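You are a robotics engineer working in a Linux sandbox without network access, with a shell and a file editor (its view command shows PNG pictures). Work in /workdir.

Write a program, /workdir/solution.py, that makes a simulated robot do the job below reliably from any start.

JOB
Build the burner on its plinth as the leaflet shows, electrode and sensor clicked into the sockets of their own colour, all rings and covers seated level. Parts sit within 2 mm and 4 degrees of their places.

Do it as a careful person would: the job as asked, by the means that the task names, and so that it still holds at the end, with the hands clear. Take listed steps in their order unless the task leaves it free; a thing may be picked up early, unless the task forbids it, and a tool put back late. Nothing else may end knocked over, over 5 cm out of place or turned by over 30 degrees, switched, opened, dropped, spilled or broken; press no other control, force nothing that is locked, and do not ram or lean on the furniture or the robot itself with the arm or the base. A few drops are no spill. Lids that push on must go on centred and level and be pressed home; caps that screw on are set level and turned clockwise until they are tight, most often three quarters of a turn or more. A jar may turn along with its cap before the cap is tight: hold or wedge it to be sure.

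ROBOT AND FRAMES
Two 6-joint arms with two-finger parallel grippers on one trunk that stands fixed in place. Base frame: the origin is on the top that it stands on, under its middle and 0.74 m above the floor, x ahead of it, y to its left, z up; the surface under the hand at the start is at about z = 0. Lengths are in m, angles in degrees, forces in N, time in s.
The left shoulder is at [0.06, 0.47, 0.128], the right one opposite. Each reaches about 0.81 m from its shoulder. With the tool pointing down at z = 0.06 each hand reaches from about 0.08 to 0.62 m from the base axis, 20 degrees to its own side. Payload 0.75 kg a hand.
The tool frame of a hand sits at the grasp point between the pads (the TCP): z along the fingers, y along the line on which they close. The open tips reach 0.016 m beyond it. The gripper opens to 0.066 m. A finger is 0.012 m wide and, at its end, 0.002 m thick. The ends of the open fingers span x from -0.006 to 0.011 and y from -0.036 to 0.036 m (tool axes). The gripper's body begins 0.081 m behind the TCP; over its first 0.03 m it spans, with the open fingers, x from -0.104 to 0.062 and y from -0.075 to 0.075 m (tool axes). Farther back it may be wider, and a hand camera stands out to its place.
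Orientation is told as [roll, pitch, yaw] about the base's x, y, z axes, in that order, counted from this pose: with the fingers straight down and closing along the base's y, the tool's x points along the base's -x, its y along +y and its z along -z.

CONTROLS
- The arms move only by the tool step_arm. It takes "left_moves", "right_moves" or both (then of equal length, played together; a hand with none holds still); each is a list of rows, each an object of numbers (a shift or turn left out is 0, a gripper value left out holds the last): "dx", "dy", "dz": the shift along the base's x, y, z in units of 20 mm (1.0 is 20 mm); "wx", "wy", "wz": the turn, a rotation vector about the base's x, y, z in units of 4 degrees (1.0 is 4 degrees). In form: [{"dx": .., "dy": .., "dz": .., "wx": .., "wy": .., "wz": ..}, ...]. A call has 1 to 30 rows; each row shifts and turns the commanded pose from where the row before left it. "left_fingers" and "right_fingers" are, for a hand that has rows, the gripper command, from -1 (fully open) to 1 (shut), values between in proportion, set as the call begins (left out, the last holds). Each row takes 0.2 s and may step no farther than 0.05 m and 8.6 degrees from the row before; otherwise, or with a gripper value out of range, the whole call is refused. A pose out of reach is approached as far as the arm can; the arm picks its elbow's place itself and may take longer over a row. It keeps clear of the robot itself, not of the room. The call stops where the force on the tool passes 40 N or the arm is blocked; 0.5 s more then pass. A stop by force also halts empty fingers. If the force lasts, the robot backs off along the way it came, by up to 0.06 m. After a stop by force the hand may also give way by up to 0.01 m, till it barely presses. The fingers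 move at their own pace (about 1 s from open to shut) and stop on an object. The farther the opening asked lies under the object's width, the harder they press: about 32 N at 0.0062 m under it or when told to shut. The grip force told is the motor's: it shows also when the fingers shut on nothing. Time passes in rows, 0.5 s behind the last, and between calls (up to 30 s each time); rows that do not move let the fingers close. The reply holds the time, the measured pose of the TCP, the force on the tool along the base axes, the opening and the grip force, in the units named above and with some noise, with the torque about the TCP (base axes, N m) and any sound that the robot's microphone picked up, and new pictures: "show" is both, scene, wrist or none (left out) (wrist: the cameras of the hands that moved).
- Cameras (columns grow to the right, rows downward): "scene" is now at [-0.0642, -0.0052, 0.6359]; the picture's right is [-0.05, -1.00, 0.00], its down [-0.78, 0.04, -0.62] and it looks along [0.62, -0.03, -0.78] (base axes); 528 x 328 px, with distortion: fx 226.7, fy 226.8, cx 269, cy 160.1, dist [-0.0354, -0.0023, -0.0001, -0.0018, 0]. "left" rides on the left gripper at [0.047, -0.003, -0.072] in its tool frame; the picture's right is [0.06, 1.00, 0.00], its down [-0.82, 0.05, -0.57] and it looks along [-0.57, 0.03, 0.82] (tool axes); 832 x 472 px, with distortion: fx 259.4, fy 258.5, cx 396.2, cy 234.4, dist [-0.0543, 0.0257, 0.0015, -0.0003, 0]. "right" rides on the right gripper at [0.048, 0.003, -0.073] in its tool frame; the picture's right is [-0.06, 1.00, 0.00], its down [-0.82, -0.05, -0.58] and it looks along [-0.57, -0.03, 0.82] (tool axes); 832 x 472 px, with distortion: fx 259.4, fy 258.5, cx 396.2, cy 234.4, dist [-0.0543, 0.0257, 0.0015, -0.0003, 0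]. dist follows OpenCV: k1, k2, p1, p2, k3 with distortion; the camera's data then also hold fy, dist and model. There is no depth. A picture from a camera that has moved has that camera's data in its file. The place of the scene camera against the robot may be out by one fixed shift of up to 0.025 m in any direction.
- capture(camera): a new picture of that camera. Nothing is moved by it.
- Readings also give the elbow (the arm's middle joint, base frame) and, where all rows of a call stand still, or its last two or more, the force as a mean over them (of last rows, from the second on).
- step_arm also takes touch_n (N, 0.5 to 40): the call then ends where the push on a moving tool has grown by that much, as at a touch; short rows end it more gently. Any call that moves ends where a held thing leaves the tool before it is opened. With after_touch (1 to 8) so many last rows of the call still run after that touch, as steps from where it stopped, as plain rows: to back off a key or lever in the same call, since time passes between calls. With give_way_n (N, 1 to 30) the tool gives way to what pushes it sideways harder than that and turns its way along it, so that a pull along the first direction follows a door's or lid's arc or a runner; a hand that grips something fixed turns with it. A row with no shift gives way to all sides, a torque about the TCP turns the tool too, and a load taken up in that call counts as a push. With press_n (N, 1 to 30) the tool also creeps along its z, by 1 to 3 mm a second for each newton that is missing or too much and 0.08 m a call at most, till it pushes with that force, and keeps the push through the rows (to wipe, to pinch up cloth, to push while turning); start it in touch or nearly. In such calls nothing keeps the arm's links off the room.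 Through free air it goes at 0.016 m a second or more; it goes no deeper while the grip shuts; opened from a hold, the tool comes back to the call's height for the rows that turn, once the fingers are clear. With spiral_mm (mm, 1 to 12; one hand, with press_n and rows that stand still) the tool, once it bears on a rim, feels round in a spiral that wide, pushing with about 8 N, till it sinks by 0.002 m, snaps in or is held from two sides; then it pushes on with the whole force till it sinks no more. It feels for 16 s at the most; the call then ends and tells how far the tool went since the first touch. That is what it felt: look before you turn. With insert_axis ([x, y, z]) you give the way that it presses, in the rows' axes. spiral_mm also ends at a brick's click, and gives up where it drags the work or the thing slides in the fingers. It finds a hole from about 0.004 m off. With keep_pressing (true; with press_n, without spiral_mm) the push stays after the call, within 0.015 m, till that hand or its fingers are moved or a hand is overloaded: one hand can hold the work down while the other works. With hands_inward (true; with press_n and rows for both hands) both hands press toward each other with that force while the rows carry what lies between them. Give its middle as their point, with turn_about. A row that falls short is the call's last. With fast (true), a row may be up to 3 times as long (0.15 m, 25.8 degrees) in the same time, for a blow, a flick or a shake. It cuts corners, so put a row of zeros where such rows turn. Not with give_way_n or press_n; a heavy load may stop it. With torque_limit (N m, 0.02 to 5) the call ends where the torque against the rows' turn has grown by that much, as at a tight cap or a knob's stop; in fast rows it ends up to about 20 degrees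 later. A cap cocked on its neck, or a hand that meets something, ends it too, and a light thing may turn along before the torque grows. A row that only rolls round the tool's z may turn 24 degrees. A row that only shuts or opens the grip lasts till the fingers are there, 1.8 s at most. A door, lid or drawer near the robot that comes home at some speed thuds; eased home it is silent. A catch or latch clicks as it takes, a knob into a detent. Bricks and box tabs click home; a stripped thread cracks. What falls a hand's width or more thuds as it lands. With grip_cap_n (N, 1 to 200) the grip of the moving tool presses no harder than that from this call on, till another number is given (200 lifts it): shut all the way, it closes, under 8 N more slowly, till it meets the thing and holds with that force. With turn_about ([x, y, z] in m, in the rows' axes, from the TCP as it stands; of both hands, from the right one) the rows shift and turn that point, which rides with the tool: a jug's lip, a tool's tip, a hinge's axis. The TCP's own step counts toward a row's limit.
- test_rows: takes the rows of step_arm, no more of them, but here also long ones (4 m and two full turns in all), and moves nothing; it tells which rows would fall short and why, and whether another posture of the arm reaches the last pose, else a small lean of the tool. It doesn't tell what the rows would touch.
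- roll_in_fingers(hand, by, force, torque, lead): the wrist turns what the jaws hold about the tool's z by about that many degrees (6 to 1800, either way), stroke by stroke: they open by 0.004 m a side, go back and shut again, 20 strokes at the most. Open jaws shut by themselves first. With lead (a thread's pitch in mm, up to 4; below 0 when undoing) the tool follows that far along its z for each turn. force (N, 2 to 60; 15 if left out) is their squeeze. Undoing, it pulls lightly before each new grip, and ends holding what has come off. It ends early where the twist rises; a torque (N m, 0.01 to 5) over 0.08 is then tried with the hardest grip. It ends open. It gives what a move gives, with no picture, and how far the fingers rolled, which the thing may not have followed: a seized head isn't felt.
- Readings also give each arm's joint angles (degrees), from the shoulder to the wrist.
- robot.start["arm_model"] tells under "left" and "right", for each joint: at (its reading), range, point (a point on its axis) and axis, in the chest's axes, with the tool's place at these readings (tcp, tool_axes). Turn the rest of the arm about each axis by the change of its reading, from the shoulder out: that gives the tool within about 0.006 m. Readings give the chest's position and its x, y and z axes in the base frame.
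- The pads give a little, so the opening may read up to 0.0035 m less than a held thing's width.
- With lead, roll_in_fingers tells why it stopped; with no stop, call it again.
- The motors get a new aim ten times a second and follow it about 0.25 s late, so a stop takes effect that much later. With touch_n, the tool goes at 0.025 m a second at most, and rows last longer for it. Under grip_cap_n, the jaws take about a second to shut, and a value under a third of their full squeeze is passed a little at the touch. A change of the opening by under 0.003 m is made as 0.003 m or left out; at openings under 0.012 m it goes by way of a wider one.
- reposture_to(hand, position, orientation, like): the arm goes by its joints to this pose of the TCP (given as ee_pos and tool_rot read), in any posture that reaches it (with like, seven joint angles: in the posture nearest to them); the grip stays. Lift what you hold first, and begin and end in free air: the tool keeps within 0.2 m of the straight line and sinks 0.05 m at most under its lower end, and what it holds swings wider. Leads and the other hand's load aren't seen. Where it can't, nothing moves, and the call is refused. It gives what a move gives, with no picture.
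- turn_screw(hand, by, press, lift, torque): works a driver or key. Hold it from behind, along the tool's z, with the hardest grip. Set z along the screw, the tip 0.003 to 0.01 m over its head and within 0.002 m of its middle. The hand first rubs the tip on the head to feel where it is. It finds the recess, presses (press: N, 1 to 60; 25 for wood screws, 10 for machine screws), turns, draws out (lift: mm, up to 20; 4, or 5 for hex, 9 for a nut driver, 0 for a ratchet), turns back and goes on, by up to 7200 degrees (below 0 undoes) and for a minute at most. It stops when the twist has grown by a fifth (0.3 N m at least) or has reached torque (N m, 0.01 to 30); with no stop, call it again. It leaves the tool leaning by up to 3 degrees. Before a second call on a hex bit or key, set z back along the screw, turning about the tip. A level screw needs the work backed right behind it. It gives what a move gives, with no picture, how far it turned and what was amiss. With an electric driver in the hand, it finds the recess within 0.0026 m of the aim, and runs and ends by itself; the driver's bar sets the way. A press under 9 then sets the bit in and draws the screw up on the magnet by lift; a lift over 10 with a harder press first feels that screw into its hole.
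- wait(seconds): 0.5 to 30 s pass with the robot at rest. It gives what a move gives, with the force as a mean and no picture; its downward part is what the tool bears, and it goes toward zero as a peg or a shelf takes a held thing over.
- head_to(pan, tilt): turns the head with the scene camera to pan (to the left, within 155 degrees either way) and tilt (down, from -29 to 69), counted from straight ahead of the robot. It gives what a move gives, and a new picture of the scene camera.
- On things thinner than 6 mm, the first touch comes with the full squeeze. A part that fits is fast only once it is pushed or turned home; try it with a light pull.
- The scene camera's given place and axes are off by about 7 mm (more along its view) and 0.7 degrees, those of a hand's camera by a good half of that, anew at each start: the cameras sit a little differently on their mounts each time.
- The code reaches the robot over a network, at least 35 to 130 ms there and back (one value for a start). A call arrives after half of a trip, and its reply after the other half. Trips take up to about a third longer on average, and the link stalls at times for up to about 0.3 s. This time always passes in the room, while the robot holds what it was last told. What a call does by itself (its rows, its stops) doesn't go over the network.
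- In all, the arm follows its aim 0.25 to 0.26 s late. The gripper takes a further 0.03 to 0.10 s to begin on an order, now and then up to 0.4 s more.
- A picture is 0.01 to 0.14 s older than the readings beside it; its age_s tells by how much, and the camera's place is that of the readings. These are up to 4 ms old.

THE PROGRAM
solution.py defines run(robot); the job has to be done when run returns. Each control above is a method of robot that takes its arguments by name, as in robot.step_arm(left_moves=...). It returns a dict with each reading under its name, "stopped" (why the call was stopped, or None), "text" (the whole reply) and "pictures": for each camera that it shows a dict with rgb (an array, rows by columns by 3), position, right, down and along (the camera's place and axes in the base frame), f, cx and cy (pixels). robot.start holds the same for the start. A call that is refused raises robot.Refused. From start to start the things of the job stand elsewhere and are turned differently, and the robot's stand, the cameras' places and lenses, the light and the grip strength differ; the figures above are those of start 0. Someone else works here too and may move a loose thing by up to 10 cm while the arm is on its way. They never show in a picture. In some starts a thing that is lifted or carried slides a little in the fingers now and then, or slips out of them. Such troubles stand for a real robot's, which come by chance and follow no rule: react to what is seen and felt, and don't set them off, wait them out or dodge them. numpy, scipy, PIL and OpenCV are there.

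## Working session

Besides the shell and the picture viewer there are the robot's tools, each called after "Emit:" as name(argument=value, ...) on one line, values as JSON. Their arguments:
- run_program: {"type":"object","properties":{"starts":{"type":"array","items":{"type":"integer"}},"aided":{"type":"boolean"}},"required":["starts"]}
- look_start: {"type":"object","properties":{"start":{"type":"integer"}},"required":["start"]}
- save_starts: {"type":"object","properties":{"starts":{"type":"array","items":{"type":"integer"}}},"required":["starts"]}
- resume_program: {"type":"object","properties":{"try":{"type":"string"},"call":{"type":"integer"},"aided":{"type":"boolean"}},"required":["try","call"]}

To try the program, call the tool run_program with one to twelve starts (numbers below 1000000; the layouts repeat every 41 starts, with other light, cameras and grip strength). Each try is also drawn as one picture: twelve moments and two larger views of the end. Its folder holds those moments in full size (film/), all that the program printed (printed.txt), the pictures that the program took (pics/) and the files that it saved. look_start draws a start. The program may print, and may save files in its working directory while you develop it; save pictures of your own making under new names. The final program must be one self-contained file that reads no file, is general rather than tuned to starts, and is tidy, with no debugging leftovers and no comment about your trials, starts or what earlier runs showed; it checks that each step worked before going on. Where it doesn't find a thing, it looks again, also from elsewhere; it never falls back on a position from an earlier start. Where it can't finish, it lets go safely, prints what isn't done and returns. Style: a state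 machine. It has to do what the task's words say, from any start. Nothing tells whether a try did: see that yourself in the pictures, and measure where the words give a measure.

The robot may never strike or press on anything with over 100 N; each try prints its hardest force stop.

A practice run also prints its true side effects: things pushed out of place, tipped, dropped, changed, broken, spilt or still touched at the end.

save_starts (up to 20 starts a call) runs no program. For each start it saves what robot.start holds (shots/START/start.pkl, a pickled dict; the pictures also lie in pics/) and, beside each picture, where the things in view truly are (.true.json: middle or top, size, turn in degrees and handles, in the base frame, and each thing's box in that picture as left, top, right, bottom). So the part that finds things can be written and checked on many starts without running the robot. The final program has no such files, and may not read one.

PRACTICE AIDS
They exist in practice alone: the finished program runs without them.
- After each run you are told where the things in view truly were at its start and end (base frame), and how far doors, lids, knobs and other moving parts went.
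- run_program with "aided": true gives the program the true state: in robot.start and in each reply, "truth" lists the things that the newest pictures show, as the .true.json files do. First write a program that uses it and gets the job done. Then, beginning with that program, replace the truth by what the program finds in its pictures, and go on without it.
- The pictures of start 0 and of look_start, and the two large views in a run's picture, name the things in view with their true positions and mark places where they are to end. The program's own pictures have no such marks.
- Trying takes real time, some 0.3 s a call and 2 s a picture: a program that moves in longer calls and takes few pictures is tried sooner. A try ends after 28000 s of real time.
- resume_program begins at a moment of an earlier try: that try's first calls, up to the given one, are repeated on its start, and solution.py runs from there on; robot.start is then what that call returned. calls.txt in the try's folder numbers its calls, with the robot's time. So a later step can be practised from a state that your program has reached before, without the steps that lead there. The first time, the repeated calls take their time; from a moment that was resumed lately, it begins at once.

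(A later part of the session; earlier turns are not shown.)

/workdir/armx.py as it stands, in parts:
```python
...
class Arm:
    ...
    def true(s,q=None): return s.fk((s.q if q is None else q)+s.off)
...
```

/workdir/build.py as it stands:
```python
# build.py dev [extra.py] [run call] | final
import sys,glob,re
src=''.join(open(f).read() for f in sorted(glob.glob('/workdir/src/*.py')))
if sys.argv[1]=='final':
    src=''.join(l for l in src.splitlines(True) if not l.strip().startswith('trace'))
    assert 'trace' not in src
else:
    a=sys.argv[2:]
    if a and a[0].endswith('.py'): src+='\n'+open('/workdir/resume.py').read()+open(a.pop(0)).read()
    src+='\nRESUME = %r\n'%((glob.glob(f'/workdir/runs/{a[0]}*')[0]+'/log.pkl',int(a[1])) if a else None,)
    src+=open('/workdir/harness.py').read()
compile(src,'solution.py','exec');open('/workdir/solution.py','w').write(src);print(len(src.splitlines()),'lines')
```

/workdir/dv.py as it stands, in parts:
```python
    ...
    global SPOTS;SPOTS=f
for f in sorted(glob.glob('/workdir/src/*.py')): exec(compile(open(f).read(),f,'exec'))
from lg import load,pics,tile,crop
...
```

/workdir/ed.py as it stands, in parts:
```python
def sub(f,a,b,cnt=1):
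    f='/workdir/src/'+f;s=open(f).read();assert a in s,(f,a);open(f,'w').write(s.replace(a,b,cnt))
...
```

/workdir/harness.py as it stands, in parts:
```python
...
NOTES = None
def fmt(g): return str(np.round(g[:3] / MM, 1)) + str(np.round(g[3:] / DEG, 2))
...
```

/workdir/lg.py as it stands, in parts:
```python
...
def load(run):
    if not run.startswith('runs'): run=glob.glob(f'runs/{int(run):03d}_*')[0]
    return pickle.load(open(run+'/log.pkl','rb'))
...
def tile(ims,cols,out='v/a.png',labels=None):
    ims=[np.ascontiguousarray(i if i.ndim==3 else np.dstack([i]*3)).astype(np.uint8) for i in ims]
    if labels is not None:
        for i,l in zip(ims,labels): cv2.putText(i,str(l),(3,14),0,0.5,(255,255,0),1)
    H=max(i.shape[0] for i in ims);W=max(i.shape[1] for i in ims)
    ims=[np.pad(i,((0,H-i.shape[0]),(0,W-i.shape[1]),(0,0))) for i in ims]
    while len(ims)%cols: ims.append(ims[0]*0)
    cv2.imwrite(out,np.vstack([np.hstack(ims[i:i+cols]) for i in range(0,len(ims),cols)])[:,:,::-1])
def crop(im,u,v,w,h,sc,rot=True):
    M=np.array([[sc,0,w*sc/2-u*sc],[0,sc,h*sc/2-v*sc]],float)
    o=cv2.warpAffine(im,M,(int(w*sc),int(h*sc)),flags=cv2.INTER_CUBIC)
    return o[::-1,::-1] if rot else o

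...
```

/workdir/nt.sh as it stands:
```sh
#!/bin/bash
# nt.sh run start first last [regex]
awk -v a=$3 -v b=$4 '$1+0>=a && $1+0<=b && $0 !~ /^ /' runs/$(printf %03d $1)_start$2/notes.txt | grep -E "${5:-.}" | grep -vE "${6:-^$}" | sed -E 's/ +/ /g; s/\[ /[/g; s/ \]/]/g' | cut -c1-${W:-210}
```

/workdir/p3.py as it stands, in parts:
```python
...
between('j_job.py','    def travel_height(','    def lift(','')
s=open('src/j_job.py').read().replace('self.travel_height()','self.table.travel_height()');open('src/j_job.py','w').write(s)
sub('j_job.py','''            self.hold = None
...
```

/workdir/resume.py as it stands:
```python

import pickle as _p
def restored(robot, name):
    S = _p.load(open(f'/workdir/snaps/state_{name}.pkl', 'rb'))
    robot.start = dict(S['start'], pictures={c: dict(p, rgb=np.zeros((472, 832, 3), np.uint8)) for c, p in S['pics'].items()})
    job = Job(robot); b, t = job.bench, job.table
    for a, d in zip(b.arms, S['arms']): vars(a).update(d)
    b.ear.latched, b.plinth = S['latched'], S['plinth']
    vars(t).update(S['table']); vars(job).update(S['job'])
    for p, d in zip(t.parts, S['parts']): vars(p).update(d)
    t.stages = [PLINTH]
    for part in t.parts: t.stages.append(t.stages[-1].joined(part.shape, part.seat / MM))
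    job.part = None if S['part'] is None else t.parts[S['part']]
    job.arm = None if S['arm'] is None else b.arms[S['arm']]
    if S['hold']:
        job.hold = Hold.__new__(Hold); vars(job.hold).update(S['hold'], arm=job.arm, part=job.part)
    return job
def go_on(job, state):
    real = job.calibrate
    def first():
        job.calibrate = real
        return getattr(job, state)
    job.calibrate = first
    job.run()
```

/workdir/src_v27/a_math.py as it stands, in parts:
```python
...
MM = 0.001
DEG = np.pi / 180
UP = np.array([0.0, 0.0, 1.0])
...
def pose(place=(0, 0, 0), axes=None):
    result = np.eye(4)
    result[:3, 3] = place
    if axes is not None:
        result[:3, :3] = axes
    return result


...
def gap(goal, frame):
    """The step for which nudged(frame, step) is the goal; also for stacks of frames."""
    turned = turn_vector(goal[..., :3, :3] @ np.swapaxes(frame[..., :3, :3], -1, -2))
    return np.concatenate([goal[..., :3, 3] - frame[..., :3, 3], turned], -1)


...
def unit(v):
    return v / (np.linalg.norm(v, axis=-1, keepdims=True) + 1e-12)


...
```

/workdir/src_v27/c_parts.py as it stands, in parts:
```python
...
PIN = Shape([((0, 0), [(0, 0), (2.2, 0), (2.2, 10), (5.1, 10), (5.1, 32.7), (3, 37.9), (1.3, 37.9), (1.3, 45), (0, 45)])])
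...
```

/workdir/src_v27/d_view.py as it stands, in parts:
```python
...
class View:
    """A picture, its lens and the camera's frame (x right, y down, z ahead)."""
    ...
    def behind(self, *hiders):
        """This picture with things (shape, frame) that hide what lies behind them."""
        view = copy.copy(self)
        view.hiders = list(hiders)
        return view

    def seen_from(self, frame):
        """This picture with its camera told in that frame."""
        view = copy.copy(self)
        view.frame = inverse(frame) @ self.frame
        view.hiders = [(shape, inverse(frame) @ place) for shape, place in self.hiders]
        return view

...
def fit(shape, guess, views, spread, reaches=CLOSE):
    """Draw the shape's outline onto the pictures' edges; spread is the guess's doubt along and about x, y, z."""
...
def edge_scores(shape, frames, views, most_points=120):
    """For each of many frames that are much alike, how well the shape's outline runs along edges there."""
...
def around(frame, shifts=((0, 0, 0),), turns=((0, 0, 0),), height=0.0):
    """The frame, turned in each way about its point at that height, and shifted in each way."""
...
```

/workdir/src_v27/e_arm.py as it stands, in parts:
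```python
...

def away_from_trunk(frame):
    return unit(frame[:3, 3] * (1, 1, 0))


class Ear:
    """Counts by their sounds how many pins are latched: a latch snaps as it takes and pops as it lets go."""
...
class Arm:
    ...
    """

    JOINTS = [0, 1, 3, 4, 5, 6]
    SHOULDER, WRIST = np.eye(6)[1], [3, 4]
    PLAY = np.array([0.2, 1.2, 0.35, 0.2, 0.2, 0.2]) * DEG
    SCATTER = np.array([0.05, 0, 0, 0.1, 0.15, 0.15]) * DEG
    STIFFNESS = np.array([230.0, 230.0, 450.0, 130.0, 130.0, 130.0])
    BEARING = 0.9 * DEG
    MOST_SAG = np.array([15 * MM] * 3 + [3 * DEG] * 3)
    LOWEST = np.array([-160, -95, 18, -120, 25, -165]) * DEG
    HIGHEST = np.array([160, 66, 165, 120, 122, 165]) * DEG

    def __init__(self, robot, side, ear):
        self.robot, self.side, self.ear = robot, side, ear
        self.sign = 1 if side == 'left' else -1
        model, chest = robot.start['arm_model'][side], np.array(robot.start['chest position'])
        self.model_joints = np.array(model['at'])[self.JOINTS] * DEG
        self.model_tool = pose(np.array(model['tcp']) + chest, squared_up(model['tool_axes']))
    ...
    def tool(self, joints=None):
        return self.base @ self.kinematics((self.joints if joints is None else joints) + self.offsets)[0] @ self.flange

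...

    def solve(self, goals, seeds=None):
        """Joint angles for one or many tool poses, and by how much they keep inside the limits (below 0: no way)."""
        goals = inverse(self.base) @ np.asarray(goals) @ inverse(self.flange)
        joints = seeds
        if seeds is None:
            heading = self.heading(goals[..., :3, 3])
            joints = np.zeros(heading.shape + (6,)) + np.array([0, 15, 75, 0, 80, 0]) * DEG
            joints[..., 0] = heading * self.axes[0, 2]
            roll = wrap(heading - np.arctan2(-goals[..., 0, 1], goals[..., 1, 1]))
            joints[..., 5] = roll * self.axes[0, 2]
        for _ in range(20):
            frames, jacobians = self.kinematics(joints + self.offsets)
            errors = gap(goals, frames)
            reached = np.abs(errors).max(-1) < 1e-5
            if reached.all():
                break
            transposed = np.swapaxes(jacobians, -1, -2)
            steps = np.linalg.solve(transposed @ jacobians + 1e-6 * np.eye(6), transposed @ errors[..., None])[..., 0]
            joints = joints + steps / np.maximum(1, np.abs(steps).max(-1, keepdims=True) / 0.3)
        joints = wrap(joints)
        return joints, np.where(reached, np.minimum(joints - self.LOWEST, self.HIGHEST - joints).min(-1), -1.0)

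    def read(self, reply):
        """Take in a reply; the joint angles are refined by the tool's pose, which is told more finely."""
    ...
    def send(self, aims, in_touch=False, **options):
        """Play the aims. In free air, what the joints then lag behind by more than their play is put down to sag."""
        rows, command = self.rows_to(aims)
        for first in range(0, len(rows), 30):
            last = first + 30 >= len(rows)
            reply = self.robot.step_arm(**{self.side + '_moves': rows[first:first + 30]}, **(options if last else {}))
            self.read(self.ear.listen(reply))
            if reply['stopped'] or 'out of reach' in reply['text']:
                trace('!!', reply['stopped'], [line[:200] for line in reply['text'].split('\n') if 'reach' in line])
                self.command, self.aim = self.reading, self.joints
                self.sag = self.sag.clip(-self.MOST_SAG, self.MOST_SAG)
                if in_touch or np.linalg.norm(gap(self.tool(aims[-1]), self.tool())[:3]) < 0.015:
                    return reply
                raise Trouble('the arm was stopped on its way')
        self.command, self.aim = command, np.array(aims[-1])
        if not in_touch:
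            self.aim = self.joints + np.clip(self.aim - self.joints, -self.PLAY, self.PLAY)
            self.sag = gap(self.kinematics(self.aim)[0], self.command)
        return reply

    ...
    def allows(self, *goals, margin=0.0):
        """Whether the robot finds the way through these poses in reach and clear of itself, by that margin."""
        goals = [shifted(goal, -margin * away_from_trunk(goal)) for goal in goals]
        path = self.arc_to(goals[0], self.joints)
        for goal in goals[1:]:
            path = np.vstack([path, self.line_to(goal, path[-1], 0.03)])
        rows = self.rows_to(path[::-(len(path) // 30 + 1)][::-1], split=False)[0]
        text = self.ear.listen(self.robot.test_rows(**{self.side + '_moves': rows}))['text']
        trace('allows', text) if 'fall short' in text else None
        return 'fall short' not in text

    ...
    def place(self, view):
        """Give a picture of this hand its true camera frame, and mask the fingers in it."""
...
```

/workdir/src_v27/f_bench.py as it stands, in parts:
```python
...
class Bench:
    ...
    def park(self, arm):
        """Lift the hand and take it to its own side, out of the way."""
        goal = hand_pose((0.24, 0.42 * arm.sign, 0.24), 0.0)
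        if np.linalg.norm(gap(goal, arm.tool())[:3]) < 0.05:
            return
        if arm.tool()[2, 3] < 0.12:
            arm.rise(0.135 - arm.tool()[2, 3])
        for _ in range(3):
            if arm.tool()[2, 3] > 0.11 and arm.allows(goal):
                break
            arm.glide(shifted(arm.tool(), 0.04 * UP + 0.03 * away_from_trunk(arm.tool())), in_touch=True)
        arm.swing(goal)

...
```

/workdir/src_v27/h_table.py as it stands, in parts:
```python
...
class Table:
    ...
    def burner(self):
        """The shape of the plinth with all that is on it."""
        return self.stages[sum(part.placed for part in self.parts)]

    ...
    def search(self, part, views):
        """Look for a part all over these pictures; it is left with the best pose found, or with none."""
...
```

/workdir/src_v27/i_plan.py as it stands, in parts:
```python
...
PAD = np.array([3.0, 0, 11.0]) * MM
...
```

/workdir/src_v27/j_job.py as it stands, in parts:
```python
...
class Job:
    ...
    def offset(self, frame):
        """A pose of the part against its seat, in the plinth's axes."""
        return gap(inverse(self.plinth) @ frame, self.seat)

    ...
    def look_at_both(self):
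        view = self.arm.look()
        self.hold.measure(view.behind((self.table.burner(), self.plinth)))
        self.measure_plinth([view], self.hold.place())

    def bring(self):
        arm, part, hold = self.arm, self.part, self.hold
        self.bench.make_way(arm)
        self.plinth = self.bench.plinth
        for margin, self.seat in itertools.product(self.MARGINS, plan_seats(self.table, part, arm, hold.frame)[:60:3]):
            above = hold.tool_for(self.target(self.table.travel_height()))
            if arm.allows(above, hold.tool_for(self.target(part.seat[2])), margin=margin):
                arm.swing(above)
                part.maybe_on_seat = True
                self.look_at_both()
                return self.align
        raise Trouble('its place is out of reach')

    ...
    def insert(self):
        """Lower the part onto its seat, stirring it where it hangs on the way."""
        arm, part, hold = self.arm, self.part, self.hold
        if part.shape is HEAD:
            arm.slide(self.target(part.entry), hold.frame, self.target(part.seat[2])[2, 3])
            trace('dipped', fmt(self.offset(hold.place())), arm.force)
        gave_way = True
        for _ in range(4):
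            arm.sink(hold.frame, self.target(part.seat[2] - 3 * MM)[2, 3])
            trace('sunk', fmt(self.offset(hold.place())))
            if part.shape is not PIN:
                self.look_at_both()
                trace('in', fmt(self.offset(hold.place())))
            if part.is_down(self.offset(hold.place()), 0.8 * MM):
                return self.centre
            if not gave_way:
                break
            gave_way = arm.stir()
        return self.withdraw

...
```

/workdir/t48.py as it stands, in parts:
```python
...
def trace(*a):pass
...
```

```bash
cd /workdir && python3 - <<'E'
from ed import *
sub('src/j_job.py',"""            if part.shape is not PIN:
                self.look_at_both()
                trace('in', fmt(self.offset(hold.place())))
""","""            self.look_at_both()
            trace('in', fmt(self.offset(hold.place())))
""")
sub('src/e_arm.py',"""                self.command, self.aim = self.reading, self.joints
                self.sag = self.sag.clip(-self.MOST_SAG, self.MOST_SAG)
""","""                self.command, self.aim, self.sag = self.reading, self.joints, np.zeros(6)
""")
sub('src/e_arm.py',"""    MOST_SAG = np.array([15 * MM] * 3 + [3 * DEG] * 3)
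""","")
sub('src/e_arm.py',"""def away_from_trunk(frame):
    return unit(frame[:3, 3] * (1, 1, 0))


""","")
sub('src/e_arm.py',"""    def solve(self, goals, seeds=None):""","""    def outward(self, frame):
        \"\"\"The level direction away from the trunk or from this arm's base, whichever is nearer.\"\"\"
        return unit(min(((frame[:3, 3] - place) * (1, 1, 0) for place in (0, self.pivots[0])), key=np.linalg.norm))

    def solve(self, goals, seeds=None):""")
sub('src/e_arm.py',"away_from_trunk(goal)","self.outward(goal)")
sub('src/f_bench.py',"away_from_trunk(arm.tool())","arm.outward(arm.tool())")
E
cat > ex16.py <<'E'
def run(robot):
    job = restored(robot, '27_57_171')
    job.choose = lambda: None
    job.survey = lambda: None
    go_on(job, 'insert')
E
python3 build.py dev ex16.py
```

```text
1892 linesTraceback (most recent call last):
  File "<stdin>", line 2, in <module>
  File "/workdir/ed.py", line 2, in sub
    f='/workdir/src/'+f;s=open(f).read();assert a in s,(f,a);open(f,'w').write(s.replace(a,b,cnt))
                          ~~~~^^^
FileNotFoundError: [Errno 2] No such file or directory: '/workdir/src/src/j_job.py'
```

Emit:
resume_program(try="027_start57", call=171)

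```text
start 57: the program ran to its end; ended at 303 s after 51 calls; force stops 0; side effects: none; picture: runs/028_start57/film.png
truly, at the start (base frame, m): burner plinth middle [0.3, -0.02, 0.023], turned -90.0 degrees; mixing tube middle [0.19, 0.149, 0.029], turned 44.0 degrees; spoked burner head middle [0.339, 0.233, 0.023], turned 86.0 degrees; brass flame ring middle [0.265, 0.405, 0.019], turned -51.0 degrees; black cover ring middle [0.345, -0.476, 0.014], turned -93.0 degrees; small brass crown middle [0.399, -0.297, 0.022], turned 14.0 degrees; small black cover middle [0.275, -0.191, 0.02], turned -97.0 degrees; spark electrode middle [0.414, -0.392, 0.036], turned -93.0 degrees; flame sensor middle [0.354, -0.389, 0.036], turned -93.0 degrees; burner parts board middle [0.323, -0.303, 0.012], turned -93.0 degrees; burner ring board middle [0.33, 0.259, 0.006], turned -91.0 degrees; burner leaflet middle [0.613, -0.144, 0.133], turned -89.0 degrees; teal t-shirt middle [0.246, -0.648, 0.022], its own corners (two of the hem, then the upper outer ends) [[0.269, -0.698, 0.003], [0.24, -0.644, 0.002], [0.307, -0.615, 0.001], [0.131, -0.692, 0.001]], the middle of its top edge [0.21, -0.603, 0.002], 22% lying open
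truly, at the end (base frame, m): burner plinth middle [0.3, -0.02, 0.023], turned -90.0 degrees; mixing tube middle [0.19, 0.149, 0.029], turned 44.0 degrees; spoked burner head middle [0.339, 0.233, 0.023], turned 86.0 degrees; brass flame ring middle [0.265, 0.405, 0.019], turned -51.0 degrees; black cover ring middle [0.345, -0.476, 0.014], turned -93.0 degrees; small brass crown middle [0.399, -0.297, 0.022], turned 14.0 degrees; small black cover middle [0.275, -0.191, 0.02], turned -97.0 degrees; spark electrode middle [0.3, 0.013, 0.056], turned -21.0 degrees; flame sensor middle [0.332, -0.02, 0.057], turned -49.0 degrees; burner ring board middle [0.33, 0.259, 0.006], turned -91.0 degrees; burner parts board middle [0.323, -0.303, 0.012], turned -93.0 degrees; burner leaflet middle [0.613, -0.144, 0.133], turned -89.0 degrees
flame sensor: it does not go home
Not done: mixing tube, spoked head, brass ring, black ring, brass crown, black cover, latching both pins
```

```bash
cd /workdir && W=200 ./nt.sh 28 57 0 100; python3 - <<'E'
from ed import *
sub('j_job.py',"""            if part.shape is not PIN:
                self.look_at_both()
                trace('in', fmt(self.offset(hold.place())))
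""","""            self.look_at_both()
            trace('in', fmt(self.offset(hold.place())))
""")
sub('e_arm.py',"""                self.command, self.aim = self.reading, self.joints
                self.sag = self.sag.clip(-self.MOST_SAG, self.MOST_SAG)
""","""                self.command, self.aim, self.sag = self.reading, self.joints, np.zeros(6)
""")
sub('e_arm.py',"""    MOST_SAG = np.array([15 * MM] * 3 + [3 * DEG] * 3)
""","")
sub('e_arm.py',"""def away_from_trunk(frame):
    return unit(frame[:3, 3] * (1, 1, 0))


""","")
sub('e_arm.py',"""    def solve(self, goals, seeds=None):""","""    def outward(self, frame):
        \"\"\"The level direction away from the trunk or from this arm's base, whichever is nearer.\"\"\"
        return unit(min(((frame[:3, 3] - place) * (1, 1, 0) for place in (0, self.pivots[0])), key=np.linalg.norm))

    def solve(self, goals, seeds=None):""")
sub('e_arm.py',"away_from_trunk(goal)","self.outward(goal)")
sub('f_bench.py',"away_from_trunk(arm.tool())","arm.outward(arm.tool())")
E
cat > ex16.py <<'E'
def run(robot):
    job = restored(robot, '27_57_205')
    job.look_at_both()
    trace('in', fmt(job.offset(job.hold.place())))
    job.choose = lambda: None
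    job.survey = lambda: None
    go_on(job, 'withdraw')
E
python3 build.py dev ex16.py
```

```text
0 252.3 == first flame sensor
0 252.3 == insert flame sensor
2 255.5 sink [0.89, 0.02] [0.1 0.9 12.2]
2 255.5 sunk [2.7 -0.4 5.1][0.66 0.13 0.15]
11 262.4 stir 9 0.49
12 263.4 sink [-0.02] [6. 11.2 16.6]
12 263.4 sunk [0.3 1.1 4.7][0.71 0.29 -0.01]
27 275.5 stir failed 0.1
28 276.2 sink [-0.02] [1.2 2.8 12.7]
28 276.2 sunk [0.2 1.2 3.5][0.82 0.22 0.27]
28 276.2 == withdraw flame sensor
31 280.0 hold 0.26 68 [0. 0. -0.2][-0.23 1.91 0.04] slid 0.42 [2.5 -0.2 -5.3][0.26 2.65 -0.05]
31 280.0 plinth 0.59 560 [-0. -0.1 -0.2][0. 0.05 0.01]
31 280.0 SETBACK it does not go home
31 280.0 == align flame sensor
34 283.9 hover 0.5 1 drag 1.33
36 285.7 hold 0.41 67 [0.2 -0.2 -0.][0.26 0.42 -0.06] slid 0.42 [0.8 -0.2 -1.2][0.31 -0.06 -0.06]
36 285.7 plinth 0.56 430 [0.1 0.2 0.1][0.05 -0.06 0.03]
37 286.6 steer (0.6, 0.2) 3 (0.5, 0.1) [0.5 0.1 -0.][0.05 -0.08 0.06]
38 287.6 hold 0.46 67 [-0. -0.2 -0.][0.28 -0.12 -0.06] slid 0.46 [-0. -0.2 -0.][0.28 -0.12 -0.06]
38 287.6 plinth 0.54 490 [-0.1 -0.1 -0.1][-0.05 0.06 -0.07]
38 287.6 aligned [-1.2 0.3 15.6][0.7 1.13 -0.06]
38 287.6 == insert flame sensor
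41 291.8 sink [0.83, 0.74, 0.24] [1.5 1.5 6.8]
41 291.8 sunk [-0.5 0.4 -0.3][0.17 -0.06 0.01]
41 291.8 == centre flame sensor
41 291.8 == release flame sensor
42 292.8 relaxed [-0.8 0.7 -0.4][0.24 0.05 -0.03] [6.2 9. 5.9]
43 293.8 grip 0.019200000000000002 0.0196
43 293.8 let go [-1.2 0.9 -0.8][0.34 0.21 -0.02] [6.2 8.6 3.]
45 297.4 == verify flame sensor
47 299.1 swing right [-0.1 -1. 1.6][-0.26 -0.08 0.07] q [48. 30. 68. 21. 80. -18.]
50 302.4 swing right [0.4 0.2 -4.1][-0.08 0.08 -0.38] q [68. 29. 68. -19. 81. 9.]
51 303.1 plinth 0.62 1004 [0.4 -0.2 -0.5][0.03 -0.1 0.05]
51 303.1 verify 0.46 [0.56 0.49] [-0.4 0.3 0.3][0.41 0.43 -0.01] level 0.44 [-0.208 0.077 0.311]
51 303.1 == <lambda> flame sensor
1891 lines
```

Emit:
resume_program(try="027_start57", call=205)

```text
start 57: the program ran to its end; ended at 309 s after 25 calls; force stops 0; side effects: none; picture: runs/029_start57/film.png
truly, at the start (base frame, m): burner plinth middle [0.3, -0.02, 0.023], turned -90.0 degrees; mixing tube middle [0.19, 0.149, 0.029], turned 44.0 degrees; spoked burner head middle [0.339, 0.233, 0.023], turned 86.0 degrees; brass flame ring middle [0.265, 0.405, 0.019], turned -51.0 degrees; black cover ring middle [0.345, -0.476, 0.014], turned -93.0 degrees; small brass crown middle [0.399, -0.297, 0.022], turned 14.0 degrees; small black cover middle [0.275, -0.191, 0.02], turned -97.0 degrees; spark electrode middle [0.414, -0.392, 0.036], turned -93.0 degrees; flame sensor middle [0.354, -0.389, 0.036], turned -93.0 degrees; burner parts board middle [0.323, -0.303, 0.012], turned -93.0 degrees; burner ring board middle [0.33, 0.259, 0.006], turned -91.0 degrees; burner leaflet middle [0.613, -0.144, 0.133], turned -89.0 degrees; teal t-shirt middle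 [0.246, -0.648, 0.022], its own corners (two of the hem, then the upper outer ends) [[0.269, -0.698, 0.003], [0.24, -0.644, 0.002], [0.307, -0.615, 0.001], [0.131, -0.692, 0.001]], the middle of its top edge [0.21, -0.603, 0.002], 22% lying open
truly, at the end (base frame, m): burner plinth middle [0.3, -0.02, 0.023], turned -90.0 degrees; mixing tube middle [0.19, 0.149, 0.029], turned 44.0 degrees; spoked burner head middle [0.339, 0.233, 0.023], turned 86.0 degrees; brass flame ring middle [0.265, 0.405, 0.019], turned -51.0 degrees; black cover ring middle [0.345, -0.476, 0.014], turned -93.0 degrees; small brass crown middle [0.399, -0.297, 0.022], turned 14.0 degrees; small black cover middle [0.275, -0.191, 0.02], turned -97.0 degrees; spark electrode middle [0.3, 0.013, 0.056], turned -21.0 degrees; flame sensor middle [0.332, -0.02, 0.057], turned -48.0 degrees; burner ring board middle [0.33, 0.259, 0.006], turned -91.0 degrees; burner parts board middle [0.323, -0.303, 0.012], turned -93.0 degrees; burner leaflet middle [0.613, -0.144, 0.133], turned -89.0 degrees
flame sensor: it does not go home
Not done: mixing tube, spoked head, brass ring, black ring, brass crown, black cover, latching both pins
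```

```bash
cd /workdir && W=200 ./nt.sh 29 57 0 100 "hold|in |sunk|aligned|stir|==" ; python3 - <<'E'
import pickle,numpy as np,cv2,glob
from lg import *
D=pickle.load(open('runs/029_start57/drawn.pkl','rb'));F=sorted(glob.glob('runs/029_start57/pics/*_right.png'),key=lambda f:int(f.split('/')[-1].split('_')[0]))
print(F,[d[0] for d in D])
E
```

```text
1 281.7 hold 0.3 55 [-0. 0. -0.1][0.16 0.26 -0.03] slid 0.36 [1.5 -0. -1.1][-0.09 5.91 0.02]
1 281.7 in [-0.1 1.1 3.7][0.32 -0.41 0.11]
1 281.7 == first flame sensor
1 281.7 == withdraw flame sensor
4 285.6 hold 0.27 68 [0.1 -0.1 -0.1][-0.02 1. 0.] slid 0.5 [2.7 -0.1 -5.2][0.23 2.99 -0.04]
4 285.6 == align flame sensor
9 290.9 hold 0.45 68 [0.2 0.1 0.][-0.14 0.46 0.03] slid 0.45 [0.2 0.1 0.][-0.14 0.46 0.03]
11 292.7 hold 0.42 68 [0.1 -0. 0.][0.01 0.26 -0.] slid 0.42 [0.1 -0. 0.][0.01 0.26 -0.]
11 292.7 aligned [-0.3 0.2 13.][0.66 0.95 0.2]
11 292.7 == insert flame sensor
14 296.9 sunk [-0.5 0.8 2.4][0.49 0.38 0.2]
15 297.7 hold 0.51 54 [-0.1 -0. -0.][0.04 -0.43 -0.01] slid 0.52 [1.9 -0. -0.5][0.01 2.54 -0.]
15 297.7 in [-0.8 1.1 2.4][0.97 0.93 0.24]
15 297.7 == centre flame sensor
15 297.7 == release flame sensor
19 303.4 == verify flame sensor
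25 309.2 == <lambda> flame sensor
['runs/029_start57/pics/238_right.png', 'runs/029_start57/pics/241_right.png', 'runs/029_start57/pics/246_right.png', 'runs/029_start57/pics/248_right.png', 'runs/029_start57/pics/253_right.png', 'runs/029_start57/pics/260_right.png', 'runs/029_start57/pics/263_right.png'] [1, 1, 4, 4, 9, 9, 11, 11, 15, 15, 22, 25, 22, 25]
```

```bash
cd /workdir && python3 - <<'E'
import pickle,numpy as np,cv2,glob
from lg import *
D=pickle.load(open('runs/029_start57/drawn.pkl','rb'));F=sorted(glob.glob('runs/029_start57/pics/*_right.png'),key=lambda f:int(f.split('/')[-1].split('_')[0]))
ims=[]
for f,d in zip(F[:5],D[0:10:2]):
    _,side,pts,c,rad=d;w=2*rad*1.05;sc=420/w
    im=np.ascontiguousarray((255*(crop(np.float32(cv2.imread(f)[:,:,::-1]),*c,w*.7,w,sc,False).clip(0,255)/200).clip(0,1)**.55).astype(np.uint8));ims.append(im[::-1,::-1].copy())
    for p in pts: cv2.circle(im,tuple(int(x) for x in (p-c+np.array([.7*w,w])/2)*sc*16),12,(0,255,255),-1,cv2.LINE_AA,4)
    ims.append(im[::-1,::-1])
tile(ims[0::2]+ims[1::2],5)
E
```

```text
(no output)
```

View /workdir/v/a.png

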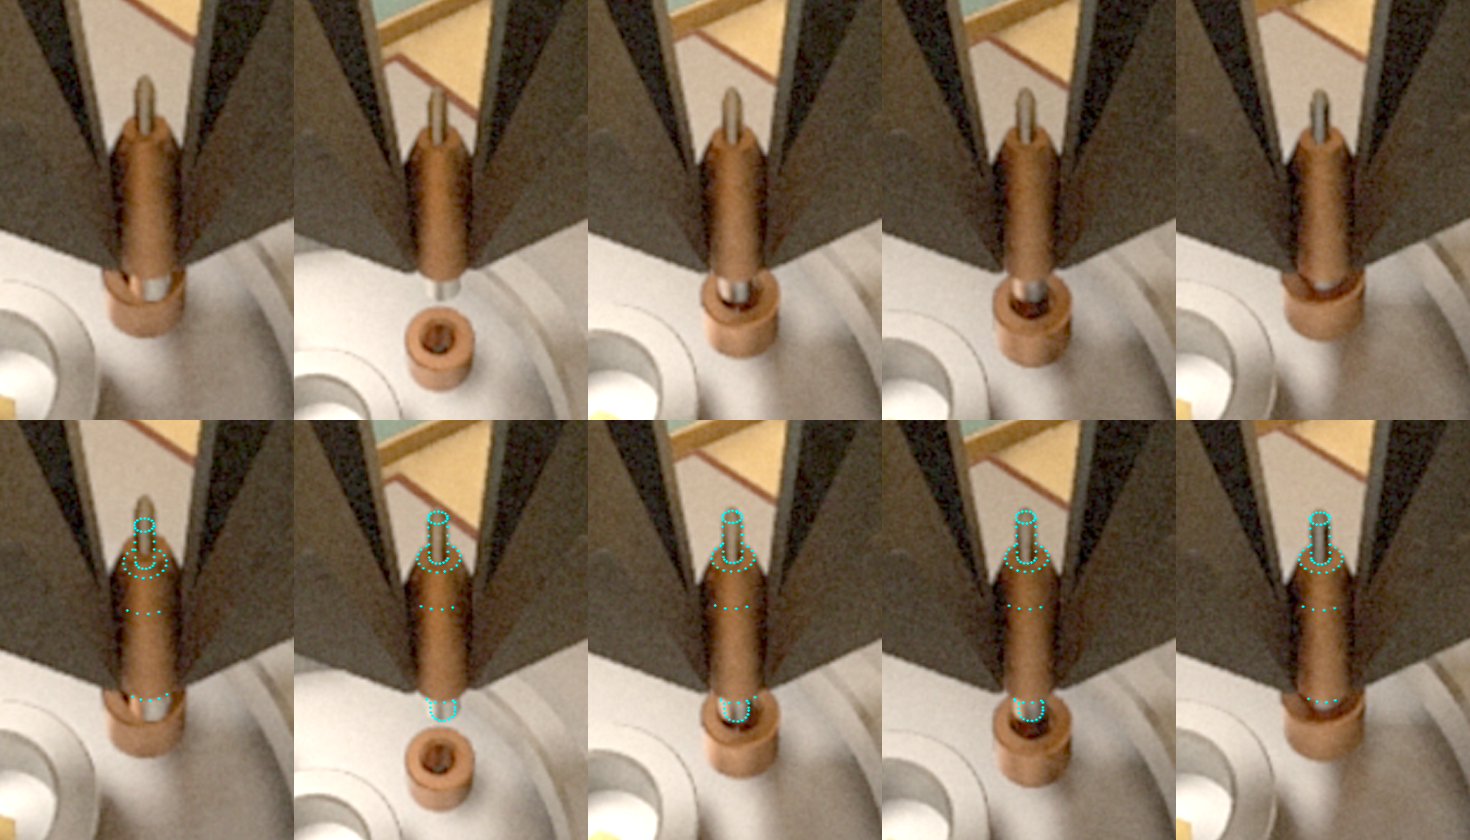

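```bash
cd /workdir && cat dv.py | head -30; cat > t52.py <<'E'
import pickle,numpy as np,cv2,glob,sys,time
src=''.join(open(f).read() for f in sorted(glob.glob('src/*.py')))+open('resume.py').read()+open('harness.py').read()
exec(compile(src,'sol','exec'));NOTES=sys.stdout
L=pickle.load(open('runs/029_start57/log.pkl','rb'))
class R: pass
job=restored(R(),'27_57_205');arm=job.arm;o=L[1][2];arm.read(o)
v=View(dict(o['pictures']['right'],rgb=cv2.imread('runs/029_start57/pics/238_right.png')[:,:,::-1]));v.arm,v.joints,v.opening=arm,arm.joints,arm.opening;arm.place(v)
h=job.hold
for hid in (True,False):
  vv=v.behind((job.table.burner(),job.plinth)) if hid else v
  views=[vv.seen_from(arm.tool())];spread=np.array((0.6, 0.3, 0.6, 0.7, 2, 0.7)) * np.repeat((MM, DEG), 3)
  closing, down = np.array([0.0, 1, 0]), -UP @ arm.tool()[:3, :3];across = np.cross(closing, down)
  turns = np.array(list(itertools.product([0], range(-15, 16, 3), [0]))) @ (across, closing, down) * DEG
  shifts = np.array(list(itertools.product(range(-4,5), range(-10, 11)))) @ (across, down) * MM
  F=around(pose(PAD), shifts, turns) @ pose(-PAD) @ h.gripped
  sc=edge_scores(PIN,F,views)
  for i in np.argsort(-sc)[:12]:
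    s=fit(PIN,F[i],views,spread);print(hid,round(sc[i],3),fmt(gap(F[i],h.gripped)),round(s.match,2),fmt(gap(s.frame,h.gripped)),fmt(job.offset(arm.tool()@s.frame)))
E
python3 t52.py
```

```text
# development helpers on top of the solution's sources
import glob,pickle,json,sys,time,os
def trace(*a): pass
def trace_tint(s,t): s.tint=np.round(t,2)
FOUND=[]
def trace_search(p,s): FOUND.append((p,s))
def trace_draw(*a): pass
def trace_(*a): pass
def trace_view(v): pass
def trace_keep(*a): pass
def trace_spots(f):
    global SPOTS;SPOTS=f
for f in sorted(glob.glob('/workdir/src/*.py')): exec(compile(open(f).read(),f,'exec'))
from lg import load,pics,tile,crop
np.set_printoptions(precision=2,suppress=True,linewidth=170)
def toolT(s,h): return pose(s[h+'_ee_pos'],Rotation.from_euler('xyz',s[h+'_tool_rot'],degrees=True).as_matrix()@FINGERS_DOWN)
def draw(view,items,centre,w,h,sc,gam=.7,rot=True):
    u,v=view.pixels(np.array(centre,float)) if len(centre)==3 else centre
    im=np.ascontiguousarray((255*(crop(view.image,u,v,w,h,sc,False).clip(0,255)/255)**gam).astype(np.uint8))
    for shape,frame in items:
        for a in view.pixels(carry(frame,view.outline(shape,frame)[0])):
            cv2.circle(im,(int((a[0]-u+w/2)*sc*16),int((a[1]-v+h/2)*sc*16)),13,(0,255,255),-1,cv2.LINE_AA,4)
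    return im[::-1,::-1] if rot else im
def fmt(g): return str(np.round(g[:3]/MM,1))+str(np.round(g[3:]/DEG,2))
def truth0(i):
    T={}
    for f in glob.glob(f'/workdir/shots/{i}/pics/*.true.json'):
        for t in json.load(open(f))['things']: T[t['name']]=t
    return T
class Fake:
True 0.297 [ 8.3 -0.  -6.2][ 0. 12. -0.] 0.32 [ 8.1 -0.  -6.4][ 0.09 11.72 -0.02] [ 7.  -4.3  8.2][-6.75 -9.47  0.07]
True 0.285 [ 7.4 -0.  -5.1][ 0. 12. -0.] 0.29 [ 7.4 -0.  -5.2][ 0.03 12.   -0.01] [ 6.3 -3.9  7.1][-6.97 -9.65  0.07]
True 0.281 [ 2.  -0.1 -6.4][0. 0. 0.] 0.34 [ 2.1  0.  -6.4][ 0.21  0.48 -0.04] [ 2.3 -0.8  9.2][ 0.18 -0.61  0.12]
True 0.276 [ 1.2 -0.  -5.3][0. 0. 0.] 0.28 [ 1.1  0.  -5.3][ 0.12  0.2  -0.02] [ 1.4 -0.1  8.2][ 0.27 -0.34  0.12]
True 0.273 [ 8.7 -0.  -5.4][ 0. 15.  0.] 0.27 [ 8.4 -0.  -5.4][ 0.01 14.25 -0.  ] [ 7.2 -4.5  7.2][ -8.36 -11.42   0.05]
True 0.27 [ 2.8 -0.1 -7.6][0. 0. 0.] 0.39 [ 3.1 -0.1 -7.5][ 0.4   0.79 -0.07] [ 3.3 -1.4 10.1][ 0.14 -0.98  0.12]
True 0.269 [ 0.3 -0.  -4.1][0. 0. 0.] 0.25 [ 0.3 -0.  -4.2][ 0.09  0.09 -0.01] [0.6 0.5 7.3][ 0.31 -0.22  0.12]
True 0.268 [-0.5 -0.  -3. ][0. 0. 0.] 0.27 [-0.5 -0.  -3.1][ 0.03  0.07 -0.  ] [-0.2  1.1  6.3][ 0.27 -0.18  0.12]
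True 0.268 [ 1.4 -0.  -1. ][-0.  6. -0.] 0.36 [ 1.5 -0.  -1.1][-0.09  5.91  0.02] [1.2 0.1 4.1][-3.37 -4.73  0.09]
True 0.266 [-1.3 -0.  -1.8][0. 0. 0.] 0.22 [-1.3 -0.  -1.9][-0.01  0.03  0.  ] [-0.9  1.7  5.3][ 0.27 -0.12  0.12]
True 0.265 [ 7.9 -0.  -4.2][ 0. 15.  0.] 0.28 [ 7.9 -0.  -4.3][-0.02 14.54  0.01] [ 6.6 -4.   6.2][ -8.56 -11.63   0.05]
True 0.263 [ 2.5 -0.  -5.3][ 0.  3. -0.] 0.48 [ 2.6 -0.  -5.3][ 0.11  2.75 -0.02] [ 2.5 -1.   8. ][-1.28 -2.36  0.11]
False 0.306 [ 1.4 -0.  -1. ][-0.  6. -0.] 0.38 [ 1.5 -0.2 -1.1][ 0.06  6.15 -0.01] [1.3 0.3 4.1][-3.39 -5.02  0.09]
False 0.301 [ 3.3 -0.1 -6.5][ 0.  3. -0.] 0.5 [ 3.3 -0.2 -6.4][ 0.38  2.69 -0.07] [ 3.3 -1.4  9. ][-1.03 -2.47  0.11]
False 0.297 [ 2.5 -0.  -5.3][ 0.  3. -0.] 0.49 [ 2.8 -0.1 -5.3][ 0.26  3.22 -0.05] [ 2.8 -1.   7.9][-1.45 -2.82  0.11]
False 0.292 [ 1.8 -0.  -3.2][ 0.  3. -0.] 0.44 [ 2.1 -0.2 -3.3][ 0.22  4.27 -0.05] [ 2.  -0.3  6.1][-2.12 -3.63  0.11]
False 0.289 [ 0.6 -0.   0.1][-0.  6. -0.] 0.34 [ 1.  -0.2  0.1][-0.04  6.52  0.01] [0.7 0.7 2.9][-3.7  -5.25  0.09]
False 0.288 [ 2.3 -0.  -2.2][-0.  6. -0.] 0.43 [ 2.  -0.2 -2.3][ 0.19  5.44 -0.04] [ 1.8 -0.1  5.2][-2.85 -4.54  0.1 ]
False 0.279 [ 2.6 -0.  -4.3][ 0.  3. -0.] 0.49 [ 2.6 -0.2 -4.5][ 0.28  3.83 -0.06] [ 2.5 -0.7  7.2][-1.8  -3.31  0.11]
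False 0.277 [ 8.3 -0.  -6.2][ 0. 12. -0.] 0.32 [ 8.1 -0.  -6.4][ 0.09 11.72 -0.02] [ 7.  -4.3  8.2][-6.75 -9.47  0.07]
False 0.273 [ 2.8 -0.1 -7.6][0. 0. 0.] 0.39 [ 3.1 -0.1 -7.5][ 0.4   0.79 -0.07] [ 3.3 -1.4 10.1][ 0.14 -0.98  0.12]
False 0.27 [ 1. -0. -2.][ 0.  3. -0.] 0.35 [ 1.5 -0.2 -2.1][ 0.14  4.57 -0.03] [1.4 0.1 5. ][-2.36 -3.82  0.1 ]
False 0.27 [ 7.4 -0.  -5.1][ 0. 12. -0.] 0.29 [ 7.4 -0.  -5.2][ 0.04 11.99 -0.01] [ 6.3 -3.9  7.1][-6.96 -9.65  0.07]
False 0.267 [ 4.1 -0.1 -7.6][ 0.  3. -0.] 0.46 [ 3.8 -0.2 -7.6][ 0.48  2.06 -0.08] [ 3.9 -1.8 10.1][-0.56 -2.03  0.11]
```

```bash
cd /workdir && cat > t53.py <<'E'
import sys,glob,re,collections
OUT=collections.defaultdict(list)
for r in sys.argv[1:]:
  for d in sorted(glob.glob(f'runs/{int(r):03d}_start*')):
    for l in open(d+'/notes.txt'):
        if ' == ' in l: st=l.split()[3];part=' '.join(l.split()[4:])
        m=re.search(r'hold (\S+) \d+ (\[.*?\]\[.*?\]) slid (\S+) (\[.*?\]\[.*?\])',l)
        if m and float(m[3])>float(m[1])+.08: OUT[part].append(f"{d[5:].replace('_start',':')}:{l.split()[0]} {st} {m[1]} {m[3]} "+re.sub(' +',' ',m[4]))
for p,v in OUT.items():
    print(p,len(v))
    if 'elec' in p or 'sens' in p: print('\n'.join('   '+x for x in v))
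E
python3 t53.py 23 25 27
```

```text
spark electrode 15
   023:45:87 lift 0.34 0.46 [-0.6 -0. -3. ][ 0.03 -1.34 -0. ]
   023:52:82 lift 0.2 0.35 [-0.8 -0. -3.1][ 0.26 -0.39 -0.02]
   023:59:89 lift 0.14 0.44 [-0.8 0. -3.1][ 0.23 -1.07 -0.02]
   023:59:100 align 0.34 0.48 [-0. -0.1 2. ][ 0.09 -0.2 -0.01]
   023:65:89 bring 0.29 0.4 [-0.4 0. -2. ][ 0.27 -0.54 -0.02]
   023:69:86 lift 0.15 0.33 [-0.5 0.1 -3.9][ 0.19 -0.96 -0.02]
   023:73:121 withdraw 0.24 0.59 [ 3.4 -0. 0.3][ 0.14 8.15 -0.04]
   025:102:106 align 0.27 0.38 [-1.1 -0.1 -0.9][ 0.23 -0.36 -0.02]
   025:43:92 lift 0.24 0.52 [-1.5 -0. -1.7][ 0.19 -2.68 -0.04]
   025:44:91 lift 0.24 0.47 [ 0.4 -0. -4.1][ 0.03 -0.26 -0. ]
   025:47:99 align 0.33 0.51 [-0.3 -0.1 -1.9][-0.05 -0.43 0. ]
   025:53:100 align 0.34 0.46 [-1.7 -0. 0.5][-0.06 -0.28 0.01]
   027:57:91 lift 0.35 0.47 [-1.1 -0. -0.8][-0.18 -2.37 0.03]
   027:66:129 withdraw 0.2 0.42 [ 4. 0.1 -3.5][ 0.08 8.49 -0.01]
   027:68:91 lift 0.16 0.44 [-1.5 -0.1 -2. ][ 0.08 -0.34 -0.01]
flame sensor 12
   023:45:150 lift 0.17 0.45 [-0.2 0. -3. ][-0.17 0.73 0.02]
   023:49:171 align 0.22 0.43 [-0.1 -0.1 -1.9][ 0.07 0.01 -0.01]
   023:69:416 lift 0.24 0.38 [ 0.6 0. -2.2][ 0.05 1.81 -0.01]
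   023:73:187 bring 0.32 0.44 [ 0.6 0.1 -1.3][-0.19 2.22 0.02]
   025:41:150 lift 0.27 0.41 [-0.8 0. 0.1][-0.08 1.98 0.01]
   025:44:160 lift 0.27 0.44 [-1.6 -0.2 2.2][-0.36 3.38 0.05]
   025:47:162 align 0.43 0.52 [-0.4 0.1 3. ][-0.17 3.13 0.02]
   025:53:172 align 0.27 0.37 [-1.1 -0. -0.8][-0.05 -0.24 0. ]
   027:184:151 lift 0.21 0.49 [-1.2 -0. -0.9][-0.01 0.13 0. ]
   027:57:158 bring 0.28 0.43 [-1.5 0. 2.2][-0.11 3.23 0.02]
   027:58:157 align 0.29 0.5 [ 0.6 0.1 -3.1][ 0. 0.63 -0. ]
   027:66:192 lift 0.24 0.43 [ 0.5 -0.1 -2.2][-0.15 2.55 0.02]
brass ring 40
black cover 20
spoked head 8
mixing tube 15
black ring 6
brass crown 2
```

```bash
cd /workdir && cat > t54.py <<'E'
import sys,glob,re,numpy as np
np.set_printoptions(precision=1,suppress=True,linewidth=200)
def v(s): return np.array([float(x) for x in re.findall(r'-?\d+\.?\d*(?:e-?\d+)?',s)])
R={}
for r in sys.argv[1:]:
  for d in sorted(glob.glob(f'runs/{int(r):03d}_start*')):
    rec=None;done=set()
    for l in open(d+'/notes.txt'):
        if ' == ' in l: st=l.split()[3];part=' '.join(l.split()[4:])
        if 'inspect 0' in l and part not in done and ('spark' in part or 'flame' in part):
            b=re.findall(r'\[.*?\]',l);rec=dict(z=v(b[2])[2]*1000,tilt=float(l.split()[-1]),hold=np.zeros(6),part=part,name=d[5:])
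        if rec and 'last look' in l: b=re.findall(r'\[.*?\]',l);rec['last']=v(b[1]+b[2])
        if rec and 'reach' in l and '[' in l and st=='grasp': rec['reach']=v(l.split('reach')[1])
        m=re.search(r'hold (\S+) \d+ (\[.*?\]\[.*?\]) slid (\S+) (\[.*?\]\[.*?\])',l)
        if m and rec:
            if float(m[3])>float(m[1])+.08: rec['hold']=rec['hold']+v(m[4]);rec['now']=rec['hold']
            else: rec['now']=rec['hold']+v(m[2])
        if rec and 'sunk' in l and 'first' not in rec: rec['first']=v(l.split('sunk')[1])
        if rec and 'sunk' in l: rec['sunk']=v(l.split('sunk')[1])
        if rec and '== verify' in l: R.setdefault(part,[]).append(rec);done.add(part);rec=None
for p,rs in R.items():
    print(p)
    A=np.array([[r['z'],r['z']+r['last'][2],r['tilt'],*r['now'][[0,2,4]],r['first'][2],r['sunk'][2]] for r in rs])
    print('inspect z, last z, tilt, hold dx dz swivel, first sunk, sunk');print(A.mean(0),A.std(0));print(np.corrcoef(A.T)[1],np.corrcoef(A.T)[7])
    for r,a in list(zip(rs,A))[-12:]: print(r['name'],a)
E
python3 t54.py 23 25 27; python3 - <<'E'
import json,glob
f=glob.glob('/workdir/shots/0/pics/*.true.json')
for x in f:
    for t in json.load(open(x))['things']:
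        if 'elec' in t['name'] or 'sensor' in t['name']: print(t)
E
```

```text
spark electrode
inspect z, last z, tilt, hold dx dz swivel, first sunk, sunk
[12.  11.5  0.5 -0.4 -0.9  0.4  3.6  0.9] [0.7 1.  0.2 1.1 1.2 2.2 3.5 0.9]
[0.4 1.  0.1 0.2 0.4 0.3 0.2 0.2] [ 0.2  0.2 -0.1  0.2 -0.3  0.  -0.1  1. ]
027_start143 [12.  12.3  0.1 -0.5 -0.2  0.6  0.6  0.6]
027_start184 [12.  11.2  0.4 -0.6 -0.2  0.2  1.3  1.3]
027_start225 [13.  11.9  0.5 -0.4 -0.1  0.1  6.6 -0.1]
027_start55 [11.   9.1  0.2 -0.2 -0.2  0.7  7.4 -1.3]
027_start57 [10.  11.6  0.8 -1.2 -0.8 -2.5  1.2  1.2]
027_start58 [11.  10.9  0.4 -0.8 -0.2 -0.8  0.6  0.6]
027_start62 [12.  11.6  0.9 -0.5 -0.2  0.6 -0.3 -0.3]
027_start64 [13.  13.6  0.6 -0.5 -0.2  0.7  7.7  0.4]
027_start66 [12.  11.2  0.3  4.  -3.6  8.9  8.1  1.4]
027_start67 [12.  10.4  0.4 -0.4 -0.2  0.9  0.2  0.2]
027_start68 [11.  10.2  0.2 -1.5 -2.  -0.5  0.8  0.8]
027_start70 [12.  11.4  0.5 -0.6 -0.1  0.2  8.8  0.8]
flame sensor
inspect z, last z, tilt, hold dx dz swivel, first sunk, sunk
[11.7 11.   0.9 -0.1 -0.3  1.4  3.   0.4] [0.7 1.3 0.5 0.5 1.2 0.9 3.1 1.3]
[ 0.4  1.  -0.1 -0.   0.3 -0.2  0.   0.2] [ 0.   0.2 -0.  -0.1 -0.1 -0.4 -0.   1. ]
027_start143 [12.  11.1  0.7 -0.1 -0.1  1.1  7.7 -0.7]
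027_start184 [11.  11.2  0.2 -1.  -0.8  0.5  2.2  2.2]
027_start225 [13.  11.7  1.8  0.2  0.   1.3  6.7  0.9]
027_start55 [12.  11.4  0.5  0.3  0.1  0.8  0.8  0.8]
027_start57 [11.  10.6  0.9 -1.6  2.1  2.6  5.1  3.4]
027_start58 [10.   9.6  1.1  0.6 -3.1  0.6  0.8  0.8]
027_start62 [13.  11.1  1.6  0.  -0.2  1.8  5.7 -1. ]
027_start64 [13.  14.5  0.6 -0.1  0.   0.8  1.3  1.3]
027_start66 [11.   8.1  1.5  0.5 -2.2  2.4  0.9  0.9]
027_start67 [11.   9.9  1.2  0.2  0.   2.1  6.9 -2.3]
027_start68 [11.  11.8  0.6 -0.5 -0.2  1.1  0.2  0.2]
027_start70 [11.   8.8  0.9  0.2  0.   1.4  6.3 -1.4]
{'name': 'spark electrode', 'centre': [0.435, -0.385, 0.036], 'size': [0.01, 0.01, 0.045], 'yaw': -90.0, 'tilt': 0, 'foot_top_z': [0.013, 0.058]}
{'name': 'flame sensor', 'centre': [0.375, -0.385, 0.036], 'size': [0.01, 0.01, 0.045], 'yaw': -90.0, 'tilt': 0, 'foot_top_z': [0.013, 0.058]}
{'name': 'spark electrode', 'centre': [0.435, -0.385, 0.036], 'size': [0.01, 0.01, 0.045], 'yaw': -90.0, 'tilt': 0, 'foot_top_z': [0.013, 0.058], 'box': [369, 142, 377, 155]}
{'name': 'flame sensor', 'centre': [0.375, -0.385, 0.036], 'size': [0.01, 0.01, 0.045], 'yaw': -90.0, 'tilt': 0, 'foot_top_z': [0.013, 0.058], 'box': [362, 91, 371, 102]}
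{'name': 'spark electrode', 'centre': [0.435, -0.385, 0.036], 'size': [0.01, 0.01, 0.045], 'yaw': -90.0, 'tilt': 0, 'foot_top_z': [0.013, 0.058], 'box': [-210, 182, -85, 211]}
{'name': 'flame sensor', 'centre': [0.375, -0.385, 0.036], 'size': [0.01, 0.01, 0.045], 'yaw': -90.0, 'tilt': 0, 'foot_top_z': [0.013, 0.058], 'box': [-482, 74, -220, 126]}
```

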